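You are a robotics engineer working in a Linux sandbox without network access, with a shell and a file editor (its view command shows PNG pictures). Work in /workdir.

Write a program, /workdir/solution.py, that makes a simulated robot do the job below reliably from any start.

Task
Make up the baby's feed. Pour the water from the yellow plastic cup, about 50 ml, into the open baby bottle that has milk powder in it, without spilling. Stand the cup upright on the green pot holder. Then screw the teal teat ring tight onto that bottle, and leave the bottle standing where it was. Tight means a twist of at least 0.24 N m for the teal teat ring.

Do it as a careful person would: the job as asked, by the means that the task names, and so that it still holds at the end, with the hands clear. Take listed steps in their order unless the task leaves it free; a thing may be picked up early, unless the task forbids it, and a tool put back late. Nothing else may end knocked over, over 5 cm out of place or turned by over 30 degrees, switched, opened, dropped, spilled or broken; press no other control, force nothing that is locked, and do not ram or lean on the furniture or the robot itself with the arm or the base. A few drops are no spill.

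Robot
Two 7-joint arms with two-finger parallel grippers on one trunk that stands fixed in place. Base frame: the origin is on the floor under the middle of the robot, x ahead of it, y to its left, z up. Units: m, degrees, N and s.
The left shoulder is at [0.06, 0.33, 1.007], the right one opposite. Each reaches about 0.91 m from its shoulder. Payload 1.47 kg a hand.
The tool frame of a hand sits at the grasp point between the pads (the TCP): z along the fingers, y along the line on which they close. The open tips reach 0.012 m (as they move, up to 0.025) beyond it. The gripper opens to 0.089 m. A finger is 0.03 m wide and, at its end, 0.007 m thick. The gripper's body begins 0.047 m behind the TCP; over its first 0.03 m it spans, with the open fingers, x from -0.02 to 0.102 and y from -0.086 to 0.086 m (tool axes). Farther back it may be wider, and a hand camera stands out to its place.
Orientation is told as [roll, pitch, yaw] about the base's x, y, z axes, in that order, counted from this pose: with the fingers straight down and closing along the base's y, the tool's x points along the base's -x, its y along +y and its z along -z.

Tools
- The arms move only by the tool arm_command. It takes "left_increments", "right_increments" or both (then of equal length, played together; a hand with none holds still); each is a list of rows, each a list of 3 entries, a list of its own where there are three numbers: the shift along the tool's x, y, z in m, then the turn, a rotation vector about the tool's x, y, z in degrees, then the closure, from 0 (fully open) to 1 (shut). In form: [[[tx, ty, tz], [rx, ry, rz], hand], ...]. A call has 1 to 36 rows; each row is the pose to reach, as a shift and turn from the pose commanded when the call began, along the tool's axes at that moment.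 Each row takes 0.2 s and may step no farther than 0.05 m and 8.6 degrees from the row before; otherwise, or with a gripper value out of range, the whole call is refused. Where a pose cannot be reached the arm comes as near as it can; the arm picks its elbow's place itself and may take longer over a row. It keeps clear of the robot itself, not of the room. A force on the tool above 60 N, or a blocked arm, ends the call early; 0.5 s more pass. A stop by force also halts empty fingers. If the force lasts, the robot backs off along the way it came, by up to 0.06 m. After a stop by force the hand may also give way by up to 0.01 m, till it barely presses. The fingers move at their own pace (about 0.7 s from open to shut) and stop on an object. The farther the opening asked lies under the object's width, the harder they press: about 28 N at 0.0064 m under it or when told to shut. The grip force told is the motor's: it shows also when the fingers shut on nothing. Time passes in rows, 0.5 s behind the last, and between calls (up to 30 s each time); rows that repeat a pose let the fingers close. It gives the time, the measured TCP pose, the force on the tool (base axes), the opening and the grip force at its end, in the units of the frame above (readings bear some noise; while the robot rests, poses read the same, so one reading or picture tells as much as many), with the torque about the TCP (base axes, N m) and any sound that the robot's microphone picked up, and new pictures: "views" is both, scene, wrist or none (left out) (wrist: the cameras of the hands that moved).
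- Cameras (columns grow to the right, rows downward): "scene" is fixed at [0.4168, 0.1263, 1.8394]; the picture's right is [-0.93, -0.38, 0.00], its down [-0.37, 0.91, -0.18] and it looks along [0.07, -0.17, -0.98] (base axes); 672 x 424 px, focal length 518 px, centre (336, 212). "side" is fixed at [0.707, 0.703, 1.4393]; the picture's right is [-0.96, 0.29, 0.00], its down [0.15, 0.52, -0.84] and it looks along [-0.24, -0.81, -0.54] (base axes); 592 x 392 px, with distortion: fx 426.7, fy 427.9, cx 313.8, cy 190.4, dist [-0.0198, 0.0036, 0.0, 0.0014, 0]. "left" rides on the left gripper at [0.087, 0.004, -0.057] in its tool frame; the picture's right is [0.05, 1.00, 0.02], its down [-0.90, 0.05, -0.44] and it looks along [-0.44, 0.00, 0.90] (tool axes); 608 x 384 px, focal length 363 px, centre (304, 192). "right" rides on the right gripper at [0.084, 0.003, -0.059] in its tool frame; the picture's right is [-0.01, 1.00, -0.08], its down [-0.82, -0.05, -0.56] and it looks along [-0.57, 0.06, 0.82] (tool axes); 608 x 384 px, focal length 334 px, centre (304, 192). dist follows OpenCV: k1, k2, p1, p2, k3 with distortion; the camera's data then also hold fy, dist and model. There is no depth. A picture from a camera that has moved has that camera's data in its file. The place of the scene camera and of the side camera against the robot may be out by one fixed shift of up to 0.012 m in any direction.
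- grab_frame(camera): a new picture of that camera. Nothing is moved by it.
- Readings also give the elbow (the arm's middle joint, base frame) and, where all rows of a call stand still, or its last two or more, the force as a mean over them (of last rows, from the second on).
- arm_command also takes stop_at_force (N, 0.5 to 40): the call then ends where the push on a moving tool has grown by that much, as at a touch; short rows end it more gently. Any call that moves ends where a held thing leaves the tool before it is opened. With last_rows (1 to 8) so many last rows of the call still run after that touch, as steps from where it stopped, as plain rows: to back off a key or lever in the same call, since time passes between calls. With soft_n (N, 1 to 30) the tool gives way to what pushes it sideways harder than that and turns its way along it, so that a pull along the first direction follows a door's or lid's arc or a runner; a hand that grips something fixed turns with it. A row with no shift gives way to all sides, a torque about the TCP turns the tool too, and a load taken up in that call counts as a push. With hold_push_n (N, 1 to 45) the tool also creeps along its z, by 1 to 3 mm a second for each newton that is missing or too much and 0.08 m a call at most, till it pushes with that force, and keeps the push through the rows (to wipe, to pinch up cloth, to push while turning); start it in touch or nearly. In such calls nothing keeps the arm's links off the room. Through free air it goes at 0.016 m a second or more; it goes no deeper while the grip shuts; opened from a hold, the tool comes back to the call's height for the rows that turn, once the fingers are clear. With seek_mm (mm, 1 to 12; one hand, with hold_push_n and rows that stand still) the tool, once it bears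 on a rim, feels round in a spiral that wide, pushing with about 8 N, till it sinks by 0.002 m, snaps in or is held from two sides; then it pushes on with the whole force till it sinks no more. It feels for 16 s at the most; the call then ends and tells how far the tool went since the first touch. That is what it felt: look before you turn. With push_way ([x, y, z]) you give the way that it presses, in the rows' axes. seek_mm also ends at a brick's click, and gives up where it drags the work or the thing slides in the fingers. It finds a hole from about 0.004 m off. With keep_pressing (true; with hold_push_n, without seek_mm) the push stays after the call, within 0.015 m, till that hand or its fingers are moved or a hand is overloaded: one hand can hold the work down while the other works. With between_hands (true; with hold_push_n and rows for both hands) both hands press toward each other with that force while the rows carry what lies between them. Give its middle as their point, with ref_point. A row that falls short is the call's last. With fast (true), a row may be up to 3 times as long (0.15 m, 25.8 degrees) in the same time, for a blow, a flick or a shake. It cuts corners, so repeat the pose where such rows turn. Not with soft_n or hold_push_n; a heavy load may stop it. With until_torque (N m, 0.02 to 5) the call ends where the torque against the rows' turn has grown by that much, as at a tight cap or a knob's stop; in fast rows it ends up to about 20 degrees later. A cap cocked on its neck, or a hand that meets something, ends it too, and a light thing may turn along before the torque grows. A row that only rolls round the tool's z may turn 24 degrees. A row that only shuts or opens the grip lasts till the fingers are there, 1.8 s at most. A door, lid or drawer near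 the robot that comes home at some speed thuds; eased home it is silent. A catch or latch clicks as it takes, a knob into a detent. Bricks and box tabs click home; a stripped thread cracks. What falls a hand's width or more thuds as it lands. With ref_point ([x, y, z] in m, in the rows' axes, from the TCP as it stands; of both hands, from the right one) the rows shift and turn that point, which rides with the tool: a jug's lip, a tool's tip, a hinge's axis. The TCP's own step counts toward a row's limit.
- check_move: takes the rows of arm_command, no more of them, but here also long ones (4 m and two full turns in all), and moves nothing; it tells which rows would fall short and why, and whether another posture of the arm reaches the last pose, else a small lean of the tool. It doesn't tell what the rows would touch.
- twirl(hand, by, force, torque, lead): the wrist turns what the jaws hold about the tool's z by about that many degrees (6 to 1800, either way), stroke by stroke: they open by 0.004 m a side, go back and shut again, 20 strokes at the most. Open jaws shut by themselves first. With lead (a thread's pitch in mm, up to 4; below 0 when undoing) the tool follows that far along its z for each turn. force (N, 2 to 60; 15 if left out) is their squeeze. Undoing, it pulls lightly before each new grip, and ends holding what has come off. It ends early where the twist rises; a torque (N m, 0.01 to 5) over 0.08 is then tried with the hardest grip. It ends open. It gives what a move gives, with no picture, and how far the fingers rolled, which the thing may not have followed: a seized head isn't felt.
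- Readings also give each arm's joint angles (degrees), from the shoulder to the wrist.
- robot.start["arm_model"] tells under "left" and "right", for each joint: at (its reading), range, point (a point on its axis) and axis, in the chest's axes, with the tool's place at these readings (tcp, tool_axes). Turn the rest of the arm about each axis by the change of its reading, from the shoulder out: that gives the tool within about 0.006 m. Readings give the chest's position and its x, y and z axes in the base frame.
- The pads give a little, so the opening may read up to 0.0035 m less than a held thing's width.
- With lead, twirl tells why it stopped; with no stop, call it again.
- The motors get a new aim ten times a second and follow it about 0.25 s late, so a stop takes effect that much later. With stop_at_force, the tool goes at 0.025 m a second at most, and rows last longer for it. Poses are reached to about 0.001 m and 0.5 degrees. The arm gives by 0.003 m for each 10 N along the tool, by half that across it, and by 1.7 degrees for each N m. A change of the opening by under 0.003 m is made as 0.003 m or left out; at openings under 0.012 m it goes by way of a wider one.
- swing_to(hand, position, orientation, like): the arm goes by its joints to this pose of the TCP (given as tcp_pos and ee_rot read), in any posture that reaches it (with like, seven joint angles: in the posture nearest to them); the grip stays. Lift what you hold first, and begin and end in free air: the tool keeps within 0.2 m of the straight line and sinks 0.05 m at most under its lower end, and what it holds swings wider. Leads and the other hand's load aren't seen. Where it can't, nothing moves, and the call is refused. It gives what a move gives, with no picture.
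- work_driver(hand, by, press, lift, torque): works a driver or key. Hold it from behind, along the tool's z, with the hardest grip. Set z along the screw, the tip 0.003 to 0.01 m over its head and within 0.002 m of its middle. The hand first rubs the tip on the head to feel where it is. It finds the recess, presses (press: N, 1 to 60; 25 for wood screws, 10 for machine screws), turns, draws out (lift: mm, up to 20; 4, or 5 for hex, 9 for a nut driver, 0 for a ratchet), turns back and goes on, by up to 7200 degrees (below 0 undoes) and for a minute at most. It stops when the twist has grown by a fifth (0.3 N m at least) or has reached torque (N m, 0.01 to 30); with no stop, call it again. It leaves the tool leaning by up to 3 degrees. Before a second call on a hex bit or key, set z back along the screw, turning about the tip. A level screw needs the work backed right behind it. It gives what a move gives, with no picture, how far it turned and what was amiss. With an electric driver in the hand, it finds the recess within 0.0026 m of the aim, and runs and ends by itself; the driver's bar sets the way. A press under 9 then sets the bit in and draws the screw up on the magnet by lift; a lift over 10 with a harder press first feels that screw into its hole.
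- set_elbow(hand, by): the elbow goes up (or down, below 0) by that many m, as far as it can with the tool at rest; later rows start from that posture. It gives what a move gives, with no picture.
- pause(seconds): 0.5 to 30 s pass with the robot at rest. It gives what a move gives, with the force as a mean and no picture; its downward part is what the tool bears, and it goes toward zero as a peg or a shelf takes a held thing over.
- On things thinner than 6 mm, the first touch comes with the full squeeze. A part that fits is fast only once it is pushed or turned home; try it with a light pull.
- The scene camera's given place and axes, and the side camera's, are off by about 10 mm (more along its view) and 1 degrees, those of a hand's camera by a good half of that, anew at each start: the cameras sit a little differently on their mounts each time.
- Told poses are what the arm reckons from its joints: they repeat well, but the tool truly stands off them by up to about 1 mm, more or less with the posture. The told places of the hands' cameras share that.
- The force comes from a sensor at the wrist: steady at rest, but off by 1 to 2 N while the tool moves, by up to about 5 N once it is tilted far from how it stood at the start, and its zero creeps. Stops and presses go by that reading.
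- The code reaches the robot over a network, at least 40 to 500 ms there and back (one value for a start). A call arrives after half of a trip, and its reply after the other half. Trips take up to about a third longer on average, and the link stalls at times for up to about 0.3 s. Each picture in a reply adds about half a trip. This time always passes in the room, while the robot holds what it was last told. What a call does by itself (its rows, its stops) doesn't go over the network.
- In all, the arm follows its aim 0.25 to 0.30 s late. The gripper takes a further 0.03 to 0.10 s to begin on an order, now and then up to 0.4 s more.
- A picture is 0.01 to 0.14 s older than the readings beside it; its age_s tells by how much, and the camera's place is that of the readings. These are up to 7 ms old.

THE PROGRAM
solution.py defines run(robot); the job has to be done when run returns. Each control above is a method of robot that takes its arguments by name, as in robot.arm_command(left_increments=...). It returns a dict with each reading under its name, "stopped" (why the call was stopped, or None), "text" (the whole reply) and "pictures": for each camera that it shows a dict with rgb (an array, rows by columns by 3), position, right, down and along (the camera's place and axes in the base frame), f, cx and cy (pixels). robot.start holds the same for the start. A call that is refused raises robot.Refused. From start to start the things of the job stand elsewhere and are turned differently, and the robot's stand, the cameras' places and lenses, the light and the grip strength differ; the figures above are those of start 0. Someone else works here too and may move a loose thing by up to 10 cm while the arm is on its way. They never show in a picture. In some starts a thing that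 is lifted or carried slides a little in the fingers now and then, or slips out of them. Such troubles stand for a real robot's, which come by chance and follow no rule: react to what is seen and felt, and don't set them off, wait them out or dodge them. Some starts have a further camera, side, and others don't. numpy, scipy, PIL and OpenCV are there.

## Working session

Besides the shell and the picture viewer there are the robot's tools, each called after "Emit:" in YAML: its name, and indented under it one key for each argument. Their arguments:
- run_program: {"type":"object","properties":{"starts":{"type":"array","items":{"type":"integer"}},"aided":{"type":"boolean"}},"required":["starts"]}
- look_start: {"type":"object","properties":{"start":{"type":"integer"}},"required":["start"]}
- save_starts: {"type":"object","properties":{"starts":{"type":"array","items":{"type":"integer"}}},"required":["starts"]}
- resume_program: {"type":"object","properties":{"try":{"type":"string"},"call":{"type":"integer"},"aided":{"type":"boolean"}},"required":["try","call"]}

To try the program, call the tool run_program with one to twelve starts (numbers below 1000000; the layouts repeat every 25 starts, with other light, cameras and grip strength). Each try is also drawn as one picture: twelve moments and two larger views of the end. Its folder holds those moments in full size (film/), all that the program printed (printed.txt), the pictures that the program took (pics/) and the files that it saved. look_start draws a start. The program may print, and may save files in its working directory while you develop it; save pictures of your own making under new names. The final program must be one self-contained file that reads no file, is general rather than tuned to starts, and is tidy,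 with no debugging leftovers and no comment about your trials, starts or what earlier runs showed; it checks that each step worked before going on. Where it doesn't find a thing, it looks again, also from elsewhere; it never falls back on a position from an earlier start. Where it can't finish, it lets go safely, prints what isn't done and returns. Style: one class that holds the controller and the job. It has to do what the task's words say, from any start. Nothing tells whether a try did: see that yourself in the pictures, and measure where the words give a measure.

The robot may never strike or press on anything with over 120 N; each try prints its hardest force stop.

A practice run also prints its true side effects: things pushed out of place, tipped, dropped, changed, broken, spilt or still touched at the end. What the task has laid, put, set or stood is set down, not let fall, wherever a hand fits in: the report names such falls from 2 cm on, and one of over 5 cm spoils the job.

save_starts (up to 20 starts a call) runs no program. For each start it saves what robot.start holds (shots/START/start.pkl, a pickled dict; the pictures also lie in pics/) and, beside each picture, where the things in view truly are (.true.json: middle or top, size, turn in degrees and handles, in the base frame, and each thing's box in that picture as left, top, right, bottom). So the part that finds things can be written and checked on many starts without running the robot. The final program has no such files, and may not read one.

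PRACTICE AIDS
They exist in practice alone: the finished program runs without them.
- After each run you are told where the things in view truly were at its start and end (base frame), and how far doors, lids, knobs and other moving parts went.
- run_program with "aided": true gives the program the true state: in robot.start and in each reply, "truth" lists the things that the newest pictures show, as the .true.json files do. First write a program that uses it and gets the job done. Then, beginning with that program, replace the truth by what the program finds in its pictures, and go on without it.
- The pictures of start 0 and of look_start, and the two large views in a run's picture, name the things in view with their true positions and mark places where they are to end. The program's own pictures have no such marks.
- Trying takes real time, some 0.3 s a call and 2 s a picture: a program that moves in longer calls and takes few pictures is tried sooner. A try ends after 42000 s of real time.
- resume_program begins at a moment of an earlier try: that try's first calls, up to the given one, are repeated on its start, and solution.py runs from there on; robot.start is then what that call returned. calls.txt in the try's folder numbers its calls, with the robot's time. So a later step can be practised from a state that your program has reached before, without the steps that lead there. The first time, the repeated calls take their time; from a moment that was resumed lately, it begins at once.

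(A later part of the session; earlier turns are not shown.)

```bash
cd /workdir && sed -n 250,480p dev/src/e_job.py
```

```text
            return self.cost_if(lambda: self.plan_shift(name, spot), bottle=bottle)

        spot = self.handier_spot(name, lambda spot: 0, np.inf)
        if spot is None:
            self.shift("bottle", self.first([self.handier_spot("bottle", cost_at, np.inf)], "get at the " + name))
            spot = self.handier_spot(name, lambda spot: 0, np.inf)
        self.shift(name, self.first([spot], "move the " + name))

    def pour(self):
        if "cup" in self.lying:
            raise RuntimeError("the cup has fallen over with its water")
        if not self.make_handy(True, True) and not self.make_handy(True, False):
            self.bring_near("cup")
            self.make_handy(True, False)
        grasp = self.first([self.plan_pouring()], "pour")
        hand = grasp.hand
        self.pick(grasp)
        for _ in range(3):
            way = self.first(self.ways_to_pour(hand, *self.state(hand)), "pour")
            self.carry(hand, way.path)
            if self.watch(OTHER[hand], "bottle"):
                return self.empty_cup(hand, way.option)
        raise RuntimeError("the bottle does not stay at its place")

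    def tilt_to(self, hand, option, tilt, rate):
        """Tilt the cup about its lip, evenly at so many degrees a second but for the first and the last rows."""
        load, now = self.held[hand], abs(self.aim[hand][4])
        self.move(hand, [self.pouring_pose(load, *option, now)], 0.04, 10)
        ramp = np.array([0.15, 0.5, 0.85])
        shares = np.cumsum(np.r_[ramp, np.ones(max(0, round(abs(tilt - now) / rate / ROW_SECONDS) - 3)), ramp[::-1]])
        tilts = now + (tilt - now) * shares / shares[-1]
        self.follow(hand, [self.pouring_pose(load, *option, tilt) for tilt in tilts])

    def drain(self, hand, option):
        """Pour in one even stream, let the cup drip, and tilt it back. Gives the water's share that is then seen."""
        self.tilt_to(hand, option, FULL_TILT, POURING_RATE)
        self.readings = self.robot.pause(seconds=3)
        self.tilt_to(hand, option, FLOW_TILT, 20)
        return self.water_share(hand)

    def empty_cup(self, hand, option):
        """Aim the lip while the water still stays in, then pour. Grey that a second tilt leaves is just a wet film."""
        try:
            self.measure_cup(hand)
            self.tilt_to(hand, option, 45, 12)
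            self.measure_cup(hand)
            self.tilt_to(hand, option, FLOW_TILT, 6)
            empty = max(0.03, self.water_share(hand) / 2)
            after = self.drain(hand, option)
            self.poured = after < empty or not empty < self.drain(hand, option) < after - 0.03
        finally:
            if hand in self.held:
                self.tilt_to(hand, option, 0, 20)
        self.measure_cup(hand)
        if not self.poured:
            raise RuntimeError("water is still running out of the cup")

    def stand_cup(self):
        if not self.holder("cup"):
            if self.plan_shift("cup", self.place["mat"]) is None:
                self.bring_near("cup")
            self.pick(self.first([self.plan_shift("cup", self.place["mat"])], "move the cup"))
        hand = self.holder("cup")
        for _ in range(3):
            self.bring_over(hand, self.place["mat"])
            if self.watch(OTHER[hand], "mat"):
                break
        self.set_down(hand, self.place["mat"])
        self.travel(hand, PARKED)

    def cap(self):
        if not self.capped and ("ring" in self.lying or not self.make_handy(False, True)):
            self.bring_near("ring")
            self.make_handy(False, True)
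        hold = self.first([self.plan_capping()], "screw the ring on")
        holder, hand, heading = hold.hand, OTHER[hold.hand], hold.path[-1, 3]
        self.grasp(hold)
        grasp = self.first(self.ways_to_fetch_ring(hand, heading), "fetch the ring")
        if self.ring_turn > 0:
            self.grasp(grasp)
        else:
            self.pick(grasp)
            self.carry(hand, self.first(self.ways_to_cap(hand, *self.state(hand), heading), "bring the ring").path)
            heading = self.aim[hand][3]
            self.seat(hand)
        self.screw(hand, heading)
        self.release(hand)
        self.travel(hand, PARKED)
        self.check([self.release(holder)], "bottle")
        self.travel(holder, PARKED)

    def find_neck(self, hand, heading):
        """The held bottle's foot in all three axes, from its lip as both hands' cameras show it past the ring."""
        load, near = self.held[hand], self.place["bottle"]
        self.measure_ring(hand)
        self.move(hand, [standing_pose(load, near + RING_HOVER * UP, heading)], 0.05)
        views = [self.look(side) for side in HANDS]
        for view in views:
            view["clear"] *= 1 - self.covered(view, self.circles(PAINTED["ring"], foot_of(self.aim[hand], load)))
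        fits = [self.fit_bottle(views, near + rise * UP, 0.005) for rise in np.linspace(-0.002, 0.003, 11)]
        return max(fits + [(near, 0.45)], key=lambda fit: fit[1])[0]

    def seat(self, hand):
        """Lower the ring over the neck till it rests on the thread, feeling for it where it lands on the lip."""
        def height():
            return foot_of(self.aim[hand], load)[2] - self.top

        load, heading = self.held[hand], self.aim[hand][3]
        foot = self.find_neck(hand, heading)
        for offset in (0, -0.003, 0.003):
            over = standing_pose(load, foot + offset * along(heading) + (LIP_HEIGHT + 0.012) * UP, heading)
            self.move(hand, [over], 0.05)
            self.touch_down(hand, over[2] - 0.012, beyond=0.016)
            touched = height()
            if touched > RING_SEATED + 0.0035:
                self.follow(hand, [self.aim[hand]] * 3, hold_push_n=TOUCH_FORCE, seek_mm=5)
                self.aim[hand] = self.measured(hand)
            sunk = touched - height() > 0.005
            self.measure_ring(hand)
            if height() < RING_SEATED + 0.0045 + 0.003 * sunk and abs(load.dip - over[5]) < 6:
                self.place["ring"] = np.r_[(foot_of(self.aim[hand], load) + foot)[:2] / 2, self.top + height()]
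                self.astride[hand], self.capped = self.held.pop(hand).name, True
                return
            self.move(hand, [shifted(self.aim[hand], 0.02 * UP)], 0.05)
            self.measure_ring(hand)
        raise RuntimeError("the ring does not go down over the neck")

    def twist(self, hand):
        self.readings = self.robot.pause(seconds=0.5)
        return self.readings[hand + "_ft_torque"][2]

    def regrip_ring(self, hand, heading):
        """Let the ring go, turn the hand to a heading and take the ring again. Gives the twist read without it."""
        self.grip(hand, RING_LOOSE)
        pose = np.r_[self.place["ring"] + STROKE_HEIGHT * UP, heading, 0, 90]
        self.move(hand, [pose], spin=40)
        slack = self.twist(hand)
        if distance(self.measured(hand), pose) > 0.0015:  # a pose read under load is not the one commanded
            self.aim[hand] = self.measured(hand)
            self.move(hand, [pose])
        self.squeeze(hand, "ring")
        return slack

    def turn_ring(self, hand, angle, step, **options):
        """Turn the ring down its thread, or up by an angle below zero. True if it resisted as the options ask."""
        start = self.aim[hand]
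        sinking = THREAD_LEAD / 360 * (angle < 0 or self.place["ring"][2] > self.top + RING_HOME)
        end = start - angle * np.array([0, 0, sinking, 1, 0, 0])
        resisted = self.follow(hand, np.linspace(start, end, round(abs(angle) / step) + 1)[1:], **options)
        turned = wrap(start[3] - self.aim[hand][3])
        self.ring_turn += turned
        self.place["ring"] = self.place["ring"] - turned * sinking * UP
        return resisted

    def screw(self, hand, heading):
        """Turn the ring down, stroke by stroke, till it resists with the wanted twist."""
        straining = 0
        while not self.tight:
            if self.ring_turn > MOST_TURN:
                raise RuntimeError("the ring does not come tight")
            slack, stroke_end = self.regrip_ring(hand, heading + STROKE / 2), self.ring_turn + STROKE
            resisted = self.turn_ring(hand, STROKE, 5, until_torque=LEAST_TORQUE)
            while resisted and self.ring_turn < stroke_end + 3 and not self.tight:
                self.turn_ring(hand, 3, 1.5)
                twist = self.twist(hand) - slack
                straining = straining + 3 if twist > LEAST_TORQUE else 0
                if twist > TIGHT_TORQUE and self.ring_turn < LEAST_TURN:
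                    self.unscrew(hand, heading)
                    raise RuntimeError("the ring jammed high on the thread")
                self.tight = self.ring_turn >= LEAST_TURN and (twist > TIGHT_TORQUE or straining > 30)
        del self.place["ring"]
        print(f"The ring is tight at {twist:.2f} N m after {self.ring_turn:.0f} degrees.")

    def unscrew(self, hand, heading):
        while self.ring_turn > 0:
            self.regrip_ring(hand, heading - STROKE / 2)
            self.turn_ring(hand, -STROKE, 5)
        self.ring_turn = 0.0

    def stands_at(self, name, foot, tolerance):
        return not self.holder(name) and name not in self.lying and distance(self.place[name], foot) < tolerance

    def work(self):
        """Do, in order, the steps that are still open."""
        self.survey()
        if not self.poured:
            self.pour()
        if not self.stands_at("cup", self.place["mat"], 0.04):
            self.cup_stood = False
            self.stand_cup()
        self.cup_stood = True
        if not self.tight:
            self.cap()
        self.return_bottle()

    def return_bottle(self):
        for _ in range(3):
            if not self.bottle_shifted or self.stands_at("bottle", self.home, 0.01):
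                self.bottle_shifted = False
                return
            self.shift("bottle", self.home)
        raise RuntimeError("the bottle is not back at its place")

    def succeeds(self, step):
        try:
            step()
        except (RuntimeError, ValueError, LookupError, ArithmeticError, cv2.error, self.robot.Refused) as trouble:
            print("Trouble:", trouble)
            return False
        return True

    def run(self):
        for step in [self.work] * ATTEMPTS + [self.return_bottle]:
            if self.succeeds(step):
                break
            if self.distances is not None and not any(self.succeeds(self.clear_hands) for _ in range(ATTEMPTS)):
                break
        steps = {"pouring the water": self.poured, "standing the cup on the pot holder": self.cup_stood,
                 "screwing the ring tight": self.tight, "putting the bottle back": not self.bottle_shifted,
                 "letting go": not self.held and not self.astride}
        undone = [step for step, done in steps.items() if not done]
        print("Not done: " + ", ".join(undone) if undone else "The feed is made up.")


def run(robot):
    FeedMaker(robot).run()
```

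```bash
cd /workdir && sed -n 36,85p dev/src/b_plan.py; cat dev/mock.py; cat dev/t12.py; cat dev/tv.py
```

```text
        rise = (points - foot) @ axis
        out = np.linalg.norm(points - foot - rise[..., None] * axis, axis=-1) - radius
        over = rise - height if axis is UP else np.maximum(rise - height, -rise)
        return np.where((out > 0) & (over > 0), np.hypot(out, over), np.maximum(out, over))

    def cylinder_of(self, name):
        radius, height = OUTLINE[name][1]
        if name == "bottle" and self.tight:
            height = RING_SEATED + OUTLINE["ring"][1][1]
        return self.place[name], radius, height, self.lying.get(name, UP)

    def room(self, points, ignore=()):
        """Distance of points from everything that stands on the counter."""
        index = (points - [MAP_X[0], MAP_Y[0], self.top + 0.005]) / [CELL, CELL, 0.01]
        index = np.moveaxis(index[..., [2, 0, 1]], -1, 0)
        gap = ndimage.map_coordinates(self.distances, index, order=1, mode="nearest")
        for name in (OUTLINE.keys() & self.place.keys()) - set(ignore):
            gap = np.minimum(gap, self.outside_cylinder(points, *self.cylinder_of(name)))
        return gap

    def clearance(self, hand, postures, opening, ignore=(), load=None, partner=None):
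        """Least gap between an arm and its surroundings; the counter, which is known best, counts threefold."""
        centres, radii = self.body(hand, postures, opening, load)
        centres, radii = centres[:, :-2], radii[:-2]
        gap = self.room(centres, (*ignore, load.name) if load else ignore)
        gap = np.minimum(gap, distance(centres, MAST) - 0.04)
        for side in HANDS:
            gap = np.minimum(gap, self.outside_cylinder(centres, self.shoulder(side), 0.11, 0.07))
        other = OTHER[hand]
        others, sizes = partner or self.body(other, self.posture(other), self.width(other), self.held.get(other))
        between = cdist(centres.reshape(-1, 3), others[0, FINGER_SPHERES:]) - sizes[FINGER_SPHERES:]
        gap = np.minimum(gap, between.min(1).reshape(gap.shape))
        heights = centres[..., 2] - radii - self.top
        heights[:, :FINGER_SPHERES] += 0.006
        return np.minimum(gap - radii, 3 * heights).min(1)

    # ---------------------------------------------------------------- planning

    def trace(self, hand, postures, paths, opening, **surroundings):
        """Follow a batch of paths in thought. Gives the last postures, and costs: infinite where one can't be run."""
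        paths = np.asarray(paths)
        postures = np.array(np.broadcast_to(postures, (len(paths), 7)))
        low, high = self.arms[hand]["range"].copy()
        low[1], low[3], high[3] = np.radians([-MOST_LEAN_BACK, *ELBOW_RANGE])
        steps = [paths[:, 0]]
        for leg in range(1, paths.shape[1]):
            change = paths[:, leg] - paths[:, leg - 1]
            length, turn = np.linalg.norm(change[:, :3], axis=1).max(), np.abs(change[:, 3:]).max()
            count = int(np.ceil(max(length / 0.03, turn / 12)))
            steps += [paths[:, leg - 1] + change * step / count for step in range(1, count + 1)]
"kinematic dry run of the job on stored maps"
import sys; sys.path.insert(0,'dev')
from tv import *
import traceback
class Robot:
    class Refused(Exception): pass
    def __init__(s,f): s.f=f; s.start=f.robot.start; s.q={h:PARKED.copy() for h in HANDS}; s.w=dict.fromkeys(HANDS,OPEN); s.t=0; s.turn=0; s.n=0; s.rise=-1
    def rep(s,stopped=None):
        r={'stopped':stopped}; s.n+=1
        for h in HANDS:
            p,R,_,_=s.f.forward(h,s.q[h]); r[h+'_tcp_pos']=p[0]; r[h+'_ee_rot']=Rotation.from_matrix(R[0]@FINGERS_DOWN).as_euler('xyz',degrees=True)
            r[h+'_joint angles']=np.degrees(s.q[h]); r[h+'_grip_width']=s.w[h]; r[h+'_ft_torque']=[0,0,.6*(s.turn>10 and s.w[h]<.05)]; r[h+'_force']=[0,0,0]
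        return r
    def pause(s,seconds): return s.rep()
    def swing_to(s,hand,position,orientation,like): s.rise=max(getattr(s,'rise',-1),s.f.forward(hand,np.linspace(s.q[hand],np.radians(like),9))[1][:,2,2].max()); s.q[hand]=np.radians(like); s.t+=2.5; return s.rep()
    def arm_command(s,stop_at_force=None,until_torque=None,**k):
        (key,rows),=k.items(); h=key.split('_')[0]; p,R,_,_=s.f.forward(h,s.q[h]); last=(np.zeros(3),Rotation.identity()); stop=None; assert 0<len(rows)<=36
        for t,r,c in rows:
            Q=Rotation.from_rotvec(r,degrees=True); st=(last[1].inv()*Q).as_rotvec(degrees=True); assert np.linalg.norm(t-last[0])<=.05 and np.linalg.norm(st)<=(24 if np.abs(st[:2]).max()<.01 else 8.6),(t,r); last=(np.array(t),Q)
            pose=pose_of(p[0]+R[0]@t,R[0]@Q.as_matrix()); s.q[h]=s.f.inverse(h,s.q[h],pose,4)[0][0]; s.t+=.2
            L=s.f.held.get(h)
            if stop_at_force and L and foot_of(pose,L)[2]-s.f.top<{'ring':.0855,'cup':.012,'bottle':0}[L.name]: stop='force'; break
        w=(1-c)*OPEN; s.w[h]=w+SQUEEZE if any(abs(w+SQUEEZE-g)<1e-6 for g in GRIP_WIDTH.values()) else w; s.t+=.7
        if until_torque: s.turn+=1; stop='torque' if s.turn>10 else None
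        return s.rep(stop)
def dry(run,mod=None):
    f=loadmap(run); f.robot=Robot(f); f.readings=f.robot.rep(); f.aim={h:f.measured(h) for h in HANDS}; log=[]
    if mod: mod(f)
    f.home=f.place['bottle']
    f.survey=f.look=f.measure_cup=f.measure_ring=f.glance=lambda *a,**k:{'clear':1}; f.refit=lambda v,n,near:near; f.water_share=f.covered=lambda *a:0; f.fit_bottle=lambda v,p,r:(f.place['bottle'],1)
    g0=f.grasp; f.grasp=lambda w:(log.append('%s:%s%.1f'%(w.load.name[0],w.hand[0],w.cost)),g0(w))
    e0=f.empty_cup; f.empty_cup=lambda h,o:(log.append('pour%d,%d,%.2f'%o),e0(h,o))
    s0=f.shift; f.shift=lambda n,p:(log.append('shift %s %s'%(n,(p[:2]*100).astype(int))),s0(n,p))
    t=time.time()
    try: f.work(); res='OK'
    except RuntimeError as e: res='FAIL %s @%s'%(e,[x.name for x in traceback.extract_tb(e.__traceback__)][2:])
    print(run.split('start')[1],*log,'turn%d rise%.2f'%(f.bottle_turn,f.robot.rise),res,'%ds %dcalls cpu%.0f'%(f.robot.t,f.robot.n,time.time()-t),flush=True); return f
if __name__=='__main__':
    for run in RUNS:
        if len(sys.argv)<2 or run[14:] in sys.argv: dry(run)
"all recorded surveys through the present vision code"
import sys; sys.path.insert(0,'dev')
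from tv import *
from multiprocessing import Pool
import traceback
def one(run):
    out=[]
    try:
        f,V=load(run,19); del V; S,I=surveys(run)
        for k,i in enumerate(I):
            W=again(f,S,i); t=time.time(); f.calibrate(W); f.place,f.lying={},{}; f.capped=f.tight=False
            if k:
                rb=f.T.get('baby bottle',{}); f.tight=rb.get('tilt',0)>45; f.capped=f.tight or f.find_capped(W) is not None
            for n in('mat','cup','bottle')+(() if f.capped else ('ring',)):
                p=f.find(W,n)
                if p is not None: f.place[n]=p
            fj=FeedMaker.find_jar; note=[]
            def spy(v,free):
                note.extend('%.2f'%free[distance(f.grid(CELL,0),p)<.049].mean() for p in f.marks(v,'jar',f.top,3)); fj(f,v,free)
            f.find_jar=spy
            f.map_obstacles(W,np.mean([f.place[n] for n in('mat','ring') if n in f.place],0))
            if not k: pickle.dump((f.top,f.mount,f.place,f.distances.astype(np.float16),f.from_edge),open(run+'/map2.pkl','wb'))
            out.append('%s@%d '%(run[5:].replace('start',''),i)+' '.join(['MISSING '+n for n in('mat','cup','bottle','jar')+(() if f.capped else('ring',)) if n not in f.place]+['%s lies %.0f z%.0f'%(n,angles_of(a)[0],1e3*(f.place[n][2]-f.top)) for n,a in f.lying.items()]+['(%s truly %d)'%(n,f.T[N]['tilt']) for n,N in NAMES.items() if f.T.get(N,{}).get('tilt',0)>5]+['jar err %.0f'%(1e3*distance(f.place['jar'],f.true['jar']))] * ('jar' in f.place and 'jar' in f.true) if 'jar' in f.true and 'jar' in f.place else ['%s lies'%n for n in f.lying]+['jar %s'%(f.place.get('jar',np.zeros(3))[:2]*1e3).astype(int)])+' '+'/'.join(note)+' %.0fs'%(time.time()-t))
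    except Exception as e: out.append(run+traceback.format_exc()[-300:])
    return '\n'.join(out)
runs=[r[:-10] for a in sys.argv[1:] for r in sorted(glob.glob('runs/%s*/shots.pkl'%a))]
with Pool(2) as p:
    for r in p.imap(one,runs): print(r,flush=True)
import sys,pickle,glob,types,time; sys.path.insert(0,'dev')
from mont import mont
import numpy as np
np.set_printoptions(precision=1,suppress=True,linewidth=220)
exec(''.join(open(f).read() for f in sorted(glob.glob('dev/src/*.py'))))
MAT_HEIGHT=0.012
if not hasattr(FeedMaker,'body'): FeedMaker.body=lambda s,h,q,w:(s.forward(h,q)[2],np.full(7,.08))
NAMES={'cup':'plastic cup','bottle':'baby bottle','ring':'teal teat ring','jar':'milk powder jar','mat':'pot holder'}
def foot(t): return np.array([*t['centre'][:2],t['foot_top_z'][0]])
def load(run,n=None):
    S=[p for p in pickle.load(open(run+'/shots.pkl','rb')) if p['cam']!='side'][:n]; T,start=pickle.load(open(run+'/truth.pkl','rb'))
    f=FeedMaker(types.SimpleNamespace(start=start)); V=[]
    for p in S: f.readings=p['read']; V.append(f.view_of(p['cam'],p,True))
    try: f.top,f.mount=pickle.load(open(run+'/cal2.pkl','rb'))
    except FileNotFoundError: f.calibrate(V); pickle.dump((f.top,f.mount),open(run+'/cal2.pkl','wb'))
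    f.T=T; f.true={k:foot(T[n]) for k,n in NAMES.items() if n in T}
    return f,V
RUNS=[r[:-8] for _,r in sorted({int(r[14:-8])%25:r for r in sorted(glob.glob('runs/*/map.pkl'))}.items())]
def loadmap(run):
    T,start=pickle.load(open(run+'/truth.pkl','rb')); f=FeedMaker(types.SimpleNamespace(start=start))
    f.top,f.mount=pickle.load(open(run+'/cal.pkl','rb')); f.mount={k:np.r_[v,[0]*6][:12] for k,v in f.mount.items()}; f.place,f.distances,f.from_edge=pickle.load(open(run+'/map.pkl','rb')); f.distances=f.distances.astype(np.float32)
    f.readings=dict(start,**{h+'_joint angles':np.degrees(PARKED) for h in HANDS}); f.T=T
    return f
def why(f,hand,q,path,opening,**kw):
    "first reason for which a single path fails"
    path=np.array(path)
    for leg in range(1,len(path)):
        for t in np.linspace(0,1,12)[1:]:
            pose=path[leg-1]+(path[leg]-path[leg-1])*t; r,e=f.inverse(hand,q,pose,4); d=np.degrees(r[0]); g=f.clearance(hand,r,opening,**kw)[0]
            lo,hi=np.degrees(f.arms[hand]['range']); lo[3],hi[3]=ELBOW_RANGE; m=np.minimum(d-lo,hi-d)
            if e[0]>.002 or g<.004 or m.min()<3:
                c,ra=f.body(hand,r,opening,kw.get('load')); ig=list(kw.get('ignore',()))+([kw['load'].name] if kw.get('load') else []); gg=(f.room(c,ig)-ra)[0,:-2]
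                return None,'leg%d %.1f e%.0f gap%.0f(room %.0f sph%d) J%d=%d'%(leg,t,e[0]*1e3,g*1e3,gg.min()*1e3,gg.argmin(),m.argmin()+1,d[m.argmin()])
            q=r
    return q,'ok %s'%np.degrees(q[0]).astype(int).tolist()
def replay(run):
    run='runs/'+run.replace('_','_start'); f,V=load(run,19); f.S=pickle.load(open(run+'/shots.pkl','rb')); f.place=pickle.load(open(run+'/map.pkl','rb'))[0]
    def view(i):
        p=f.S[i]; f.readings=p['read']; f.T.update({t['name']:t for t in p['truth'] or []}); return dict(f.view_of(p['cam'],p,False),rgb=p['rgb'])
    f.view=view; f.V=V; return f
def overlay(f,v,name,foot,axis):
    im=np.clip(v['rgb'],0,255).astype(np.uint8)[:,:,::-1].copy(); P=f.project(v,f.circles(PAINTED[name],foot,axis))
    for u in P: cv2.circle(im,tuple(np.clip(u,-999,999).round().astype(int)),1,(0,0,255),-1)
    for u in f.edge_pixels(v,name,foot,axis,.007):
        cv2.circle(im,tuple(u.round().astype(int)),1,(255,0,0),-1)
    cv2.drawContours(im,cv2.findContours(v['clear'].astype(np.uint8),1,1)[0],-1,(0,255,0)); return im
def drawmap(f,scale=3):
    H=(np.asarray(f.distances,np.float32)<1e-4).sum(0); im=cv2.applyColorMap(np.clip(H*11,0,255).astype(np.uint8),cv2.COLORMAP_TURBO); im[H==0]=255; im[f.from_edge<0]=200
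    im=cv2.resize(im,None,fx=scale,fy=scale,interpolation=0)
    px=lambda p:(int((p[1]-MAP_Y[0])/CELL*scale),int((p[0]-MAP_X[0])/CELL*scale))
    for n,p in f.place.items(): cv2.circle(im,px(p),int((OUTLINE[n][1][0] if n in OUTLINE else .08)/CELL*scale),{'cup':(0,200,255),'bottle':(0,0,255),'ring':(200,200,0),'jar':(90,90,90),'mat':(0,150,0)}[n],2)
    for h in HANDS: cv2.circle(im,px(f.shoulder(h)),8,(0,0,0),-1)
    return im
def surveys(run):
    "indices at which the surveys of a recorded run begin"
    S=pickle.load(open(run+'/shots.pkl','rb')); cams=[p['cam'] for p in S]
    return S,[i for i in range(len(S)-15) if cams[i]=='scene' and cams[i+1:i+7]==['left']*6]
def again(f,S,i):
    W=[]
    for p in S[i:i+19]:
        if W and 'sweep' not in p.get('tag',['sweep']): break
        f.readings=p['read']; W.append(dict(f.view_of(p['cam'],p,True),rgb=p['rgb'])); f.T.update({t['name']:t for t in p['truth'] or []})
    f.true={k:foot(f.T[n]) for k,n in NAMES.items() if n in f.T}
    return W
```

```bash
cd /workdir && ls runs | tail -30; grep -n -i "leant" runs/039*/log.txt | head; df -h /workdir | tail -1
```

```text
035_start2023
036_start4009
036_start4010
036_start4011
036_start4012
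036_start4013
036_start4014
036_start4015
036_start4016
036_start4017
036_start4018
037_start5000
037_start5001
037_start5002
037_start5003
037_start5004
037_start5005
037_start5006
037_start5007
037_start5008
038_start5017
038_start5018
038_start5019
038_start5020
038_start5021
038_start5022
038_start5023
038_start5024
039_start5018
039_start5022
runs/039_start5018/log.txt:56:523 EXTRA {'the right forearm leant on something, up to 4 N': ''}
runs/039_start5018/log.txt:57:526 EXTRA {'the right forearm leant on something, up to 56 N': '', 'hardest press of base, trunk or arm so far': '45 N', 'stops so far': 1}
runs/039_start5018/log.txt:58:530 EXTRA {'the right forearm leant on something, up to 52 N': '', 'hardest press of base, trunk or arm so far': '50 N', 'stops so far': 2}
runs/039_start5018/log.txt:59:535 EXTRA {'the right forearm leant on something, up to 60 N': '', 'hardest press of base, trunk or arm so far': '56 N', 'stops so far': 2}
runs/039_start5018/log.txt:62:539 EXTRA {'the right forearm leant on something, up to 18 N': '', 'hardest press of base, trunk or arm so far': '56 N', 'stops so far': 2}
/dev/vda        252G  9.9G   72G  13% /
```

```bash
cd /workdir && sed -n 45,70p runs/039_start5018/log.txt; grep -n -E "^[0-9]+ (51[0-9]|52[0-9]|53[0-9]|54[0-9])\." runs/039_start5018/raw.txt | cut -c1-330; grep -n "leant" -r runs/039_start5018/calls.txt runs/038_start5018/calls.txt | head; ls runs/038_start5018
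```

```text
417   refit bottle pic 44 [-0.3  0.3] err [-0.8  1.5] q0.00
422 shift call 210 pic 45 bottle [ 711.4 -560.7  840. ]
422 grasp call 210 pic 45 bottle right 2.8 [-78.6   0.   55. ] [ 149   49 -126  162    3   53   87]
428 clear_hands call 213 pic 45
485   map_obstacles top 0.8401 0.842 mat [ 609 -124] [2.  2.2] cup [ 609 -127] [ 0.8 -0.3] bottle [ 340 -349] [-0.  -0.5] jar [ 375 -639] [-212. -263.]
485 shift call 253 pic 64 bottle [ 711.4 -560.7  840. ]
485 grasp call 253 pic 64 bottle right 2.6 [56.  0. 33.] [ -50  -23    5  166   61   72 -141]
505   refit bottle pic 64 [0.8 2.3] err [0.8 1.9] q0.00
506   refit bottle pic 65 [-0.5 -0.2] err [0.3 1.6] q0.00
506   refit bottle pic 65 [0.2 0.1] err [0.4 1.7] q0.00
512   grasp w49.9
523 EXTRA {'the right forearm leant on something, up to 4 N': ''}
526 EXTRA {'the right forearm leant on something, up to 56 N': '', 'hardest press of base, trunk or arm so far': '45 N', 'stops so far': 1}
530 EXTRA {'the right forearm leant on something, up to 52 N': '', 'hardest press of base, trunk or arm so far': '50 N', 'stops so far': 2}
535 EXTRA {'the right forearm leant on something, up to 60 N': '', 'hardest press of base, trunk or arm so far': '56 N', 'stops so far': 2}
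535   touch_down -1.6
537 EXTRA {'hardest press of base, trunk or arm so far': '56 N', 'stops so far': 2}
539 EXTRA {'the right forearm leant on something, up to 18 N': '', 'hardest press of base, trunk or arm so far': '56 N', 'stops so far': 2}
541 EXTRA {'hardest press of base, trunk or arm so far': '56 N', 'stops so far': 2}
541   refit bottle pic 66 [22.3 -8.9] err [0.7 1.4] q0.00
543 EXTRA {'hardest press of base, trunk or arm so far': '56 N', 'stops so far': 2}
545 EXTRA {'hardest press of base, trunk or arm so far': '56 N', 'stops so far': 2}
545 shift call 273 pic 67 bottle [ 711.4 -560.7  840. ]
545 grasp call 273 pic 67 bottle right 0.5 [-4.6  0.  33. ] [ -20   33    2   96  118   12 -127]
548 EXTRA {'hardest press of base, trunk or arm so far': '56 N', 'stops so far': 2}
549 EXTRA {'hardest press of base, trunk or arm so far': '56 N', 'stops so far': 2}
249:261 510.3 arm_c r [0.3387, -0.3513, 0.8881] [0.0, 57.0, -124.1] [-0.2, -0.1, 0.2] [-0.04, 0.01, -0.02] 0.0803 0.0 [ -45  -24    0  166   61   70 -140] 
250:262 511.6 arm_c r [0.3385, -0.3515, 0.8883] [0.0, 57.0, -124.1] [-0.4, -0.3, 1.0] [-0.02, 0.03, -0.01] 0.0499 28.3 [ -45  -24    0  166   61   70 -140] 
252:263 519.0 arm_c r [0.7087, -0.564, 1.1081] [0.1, 57.0, -123.9] [-0.1, 0.0, -0.7] [-0.04, 0.04, -0.01] 0.0495 27.5 [-40  47   6  42  52  91 -91] 
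253:264 522.7 arm_c r [0.7087, -0.5649, 0.9137] [0.2, 57.0, -123.9] [0.1, -0.1, -0.7] [-0.04, 0.03, 0.01] 0.0495 28.3 [ -40   50    7   66   53   74 -112] 
255:265 526.2 arm_c r [0.7157, -0.5668, 0.9111] [4.7, 56.7, -119.9] [0.0, -0.1, -0.8] [-0.04, 0.03, 0.01] 0.0493 27.8 [ -40   50    8   66   53   73 -114] stopped in row 15 (right hand): the arm was blocked (forearm on something outside); the commanded pose is now the measured one
257:266 530.2 arm_c r [0.7237, -0.5667, 0.9054] [9.1, 56.4, -115.7] [1.0, 0.6, -0.7] [-0.05, 0.1, 0.04] 0.0493 27.7 [ -40   52    8   65   53   71 -116] stopped in row 18 (right hand): the arm was blocked; the commanded pose is now the measured one
259:267 535.1 arm_c r [0.7291, -0.5693, 0.8864] [11.2, 56.6, -114.3] [-0.4, 0.3, 5.9] [0.04, 0.16, 0.01] 0.0495 28.0 [ -40   54    9   64   54   69 -118] stopped in row 21 (right hand): the force on the tool changed by as much as was asked; the commanded pose now lies on the row's line, as far along as the tool got
262:268 536.8 arm_c r [0.729, -0.5695, 0.886] [11.4, 56.4, -114.2] [0.1, -0.1, 0.2] [-0.04, 0.05, 0.01] 0.0807 0.1 [ -40   53    9   65   54   69 -118] 
264:269 538.9 arm_c r [0.6941, -0.6159, 0.924] [11.5, 56.4, -114.2] [0.0, 0.1, 0.1] [-0.03, 0.04, -0.01] 0.0807 0.0 [ -45   51    8   63   52   76 -117] 
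266:271 540.9 arm_c r [0.6932, -0.6146, 1.07] [11.5, 56.4, -114.2] [0.0, -0.1, -0.1] [-0.01, 0.02, 0.02] 0.0807 0.0 [ -45   47    9   48   50   87 -102] 
269:272 543.2 swing r [0.5118, -0.6122, 1.2042] [-11.4, 23.9, -172.1] [0.2, 0.1, 0.5] [-0.04, 0.07, -0.01] 0.0807 0.1 [-46   8   3  72  25  92 -51] 
271:273 545.1 swing r [0.2688, -0.5789, 1.2762] [0.0, 16.0, 129.8] [0.4, -0.1, 0.4] [0.01, 0.08, 0.0] 0.0807 0.1 [-49 -30   0  96   0  97   0] 
275:274 547.5 swing r [0.5539, -0.5588, 1.221] [-13.6, 43.1, 166.6] [0.4, -0.1, 0.2] [-0.01, 0.09, 0.01] 0.0807 0.0 [-34 -11   0 104  33  54 -37] 
277:275 549.1 swing r [0.6702, -0.5649, 1.0698] [0.1, 57.0, 175.7] [0.3, 0.0, 0.2] [-0.03, 0.08, 0.02] 0.0807 0.2 [-24   7   5 112  69  13 -77] 
calls.txt
film
film.png
pics
printed.txt
solution.py
```

```bash
cd /workdir && cat runs/*/raw.txt | grep -o "stopped in row.*\|stopped.*" | sed -E 's/[0-9]+(\.[0-9]+)?/N/g; s/(left|right)/H/g' | sort | uniq -c | sort -rn | cut -c1-260; cat runs/*/log.txt | grep EXTRA | sed -E 's/[0-9]+(\.[0-9]+)?/N/g; s/(left|right)/H/g' | sort | uniq -c | sort -rn | cut -c1-220 | head -20
```

```text
    258 stopped in row N (H hand): the force on the tool changed by as much as was asked; the commanded pose now lies on the row's line, as far along as the tool got
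     56 stopped in row N (H hand): the torque grew by the amount asked; the commanded pose is now the measured one
     20 stopped in row N (H hand): it sank and bears again, or is held from two sides; the commanded pose is now the measured one
      3 stopped in row N (H hand): the held thing H the tool; the commanded pose is now the measured one
      1 stopped in row N (H hand): the arm was blocked; the commanded pose is now the measured one
      1 stopped in row N (H hand): the arm was blocked (forearm on something outside); the commanded pose is now the measured one
     62 N EXTRA {"H joints allow a turn about the tool's z of": [N, -N]}
     19 N EXTRA {'hardest press of base, trunk or arm so far': 'N N', 'stops so far': N}
      9 N EXTRA {'the H tool went since the first touch': [-N, N, -N]}
      7 N EXTRA {'the H tool went since the first touch': [-N, -N, -N]}
      4 N EXTRA {'the H forearm leant on something, up to N N': '', 'hardest press of base, trunk or arm so far': 'N N', 'stops so far': N}
      3 N EXTRA {'the H tool went since the first touch': [N, -N, -N]}
      2 N EXTRA {'the H tool went since the first touch': [N, N, -N]}
      2 N EXTRA {'the H tool went since the first touch': [-N, -N, N]}
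      2 N EXTRA {'heard': 'thud'}
      1 N EXTRA {'the H tool went since the first touch': [N, N, N]}
      1 N EXTRA {'the H forearm leant on something, up to N N': ''}
      1 N EXTRA {'heard': 'thud, thud'}
```

```bash
cd /workdir && cat dev/exp_rec.py; echo ------; cat dev/exp_rec_old.py; echo -----; cat dev/scen.py; echo ----; cat dev/mock3.py; echo ---; cat runs/038_start5022/printed.txt
```

```text
def experiment(f,spy):
    kind=SCEN.get(tuple(np.round(spy.start['left_tcp_pos'],4).tolist())); spy.log('SCENARIO',kind); print(kind); rng=np.random.default_rng(int(spy.start['left_tcp_pos'][0]*1e4)); done=[]
    def over(*a): raise StopAsyncIteration
    if kind=='cup': f.cap=over
    g=f.bring_over
    def bring_over(h,foot):
        L=f.held[h]
        if done or L.name!=kind or not (f.tight if kind=='bottle' else f.poured): return g(h,foot)
        done.append(1); pose,q,_=f.state(h); ways=[]
        for s in itertools.islice(f.free_spots(kind),14):
            if f.from_edge[int(s[0]/CELL),int((s[1]+.95)/CELL)]<.1: continue
            for hd in f.polar(h,s)[0]+np.arange(-160,161,40):
                end=np.r_[s+.064*UP,hd,0,L.dip+70]; ways.append([pose,np.r_[pose[:2],f.top+.2,pose[3:]],np.r_[s+.2*UP,f.polar(h,s)[0],0,80],shifted(end,.13*UP),end])
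        c=f.trace_carry(h,q,ways,L)[1]+rng.uniform(0,4,len(ways))
        if np.isinf(c.min()): over()
        f.carry(h,np.array(ways[c.argmin()])); f.astride[h]=f.held.pop(h).name; f.grip(h,OPEN); spy.pause(seconds=1); raise RuntimeError('laid over')
    f.bring_over=bring_over
    m=f.map_obstacles
    def mapped(*a): m(*a); spy.log('LYING',{n:(angles_of(x),(f.place[n]+x*OUTLINE[n][1][1]/2-spy.T[NAMES[n]]['centre'])*1e3) for n,x in f.lying.items()})
    f.map_obstacles=mapped
------

def experiment(f,spy):
    kind=SCEN[tuple(np.round(spy.start['left_tcp_pos'],4).tolist())]; spy.log('SCENARIO',kind); print(kind); rng=np.random.default_rng(int(spy.start['left_tcp_pos'][0]*1e4)); done=set()
    def once(k):
        if k in done: return False
        done.add(k); return True
    def over(*a): raise StopAsyncIteration
    def before(name,fn):
        g=getattr(f,name)
        def w(*a,**k): fn(*a); return g(*a,**k)
        setattr(f,name,w)
    def nopour(): f.poured=True; f.cup_on_mat=lambda:True
    def displace(name,d):
        for a in rng.permutation(np.arange(0,360,15)):
            p=f.place[name]+d*along(a); i=((p[:2]-[MAP_X[0],MAP_Y[0]])/CELL).astype(int)
            if name=='mat' or f.room(p[None],[name])[0]>.06 and f.from_edge[i[0],i[1]]>.04: f.place[name]=p; spy.log('DISPLACED',name,a); return
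    if kind in('lay','drop'):
        def pour():
            nopour(); spot=f.handier_spot('ring',lambda s:0 if f.from_edge[int(s[0]/CELL),int((s[1]+.95)/CELL)]>.12 else 2,np.inf); w=f.plan_shift('ring',spot); f.pick(w); f.bring_over(w.hand,spot); h=w.hand
            p=f.aim[h].copy(); p[2]=f.top+(.04 if kind=='lay' else .09)
            ways=[np.array([f.aim[h],shifted(f.aim[h],.04*UP),shifted(p,.03*UP)+[0,0,0,t,0,d-p[5]],p+[0,0,0,t,0,d-p[5]]]) for t in range(-90,91,30) for d in(22,)]
            c=f.trace(h,f.posture(h),ways,.045,ignore=['ring'])[1]+rng.uniform(0,2,len(ways)); assert np.isfinite(c.min())
            f.carry(h,ways[c.argmin()]); f.astride[h]=f.held.pop(h).name; f.grip(h,.085); spy.pause(seconds=1); raise RuntimeError('laid over')
        f.pour=pour; f.screw=over
    if kind=='moved':
        before('pour',lambda:once('c') and displace('cup',.07)); before('cap',lambda:once('r') and displace('ring',.06))
        before('carry',lambda h,p:f.holder('cup') and once('b') and displace('bottle',.05)); before('stand_cup',lambda:once('m') and displace('mat',.06)); f.screw=over
    if kind=='screw':
        f.pour=nopour
        def stop(*a):
            if f.ring_turn>250 and once('s'): raise RuntimeError('fake stop')
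        before('turn_ring',stop)
    if kind=='aside':
        def stop(k):
            if once(k): raise RuntimeError('fake stop '+k)
        before('watch',lambda *a:stop('w')); before('seat',lambda *a:stop('s')); f.screw=over
-----
import sys,pickle,glob,numpy as np
S={}
for a in sys.argv[1:]:
    n,k=a.split('='); st=pickle.load(open(sorted(glob.glob(f'runs/*_start{n}/truth.pkl'))[-1],'rb'))[1]; S[tuple(np.round(st['left_tcp_pos'],4).tolist())]=k
assert len(S)==len(sys.argv)-1
open('solution.py','a').write(open('dev/exp_rec.py').read()+'\nSCEN=%r\n'%S)
----
"planning coverage for a lying cup / capped bottle"
import sys,glob; sys.path.insert(0,'dev')
from mock import *
name=sys.argv[1]; runs=sorted(glob.glob('runs/03[12]_start*'))[::2]; rng=np.random.default_rng(0); n=ok=0
for run in runs:
    f=loadmap(run); f.robot=Robot(f); f.readings=f.robot.rep(); f.aim={h:f.measured(h) for h in HANDS}; f.poured=True
    if name=='bottle': f.tight=f.capped=True; del f.place['ring']; f.place['cup']=f.place['mat']; goal=f.place['bottle']; src=next(f.free_spots('bottle'))
    else: goal=f.place['mat']; src=f.place['bottle']
    for _ in range(999):
        c=src+(goal-src)*rng.uniform(0,.8)+rng.normal(0,.05,3); c[2]=f.top+LYING[name][2]; i,j=((c[:2]-[MAP_X[0],MAP_Y[0]])/CELL).astype(int)
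        if f.room(c[None],[name])[0]>.075 and f.from_edge[i,j]>.05: break
    out=[]; t=time.time()
    for az in range(0,360,45):
        tl=np.radians(LYING[name][1]); a=along(az)*np.sin(tl)+UP*np.cos(tl); f.lying={name:a}; f.place[name]=c-.055*a
        w=f.plan_shift(name,goal); out.append('   -   ' if w is None else '%s%2d/%3.1f'%(w.hand[0],w.load.dip,w.cost)); n+=1; ok+=w is not None
    print(run[-4:],'%.2f'%min(f.polar(h,c)[1] for h in HANDS),'room%.2f'%f.room(c[None],[name])[0],*out,'%.0fs'%(time.time()-t),flush=True)
print(name,ok,n)
---
Trouble: the ring is not where it was expected
Trouble: the ring is not where it was expected
Trouble: the ring is not where it was expected
Trouble: there is no clear way to get at the ring
Trouble: there is no clear way to get at the ring
Trouble: there is no clear way to get at the ring
Not done: screwing the ring tight
```

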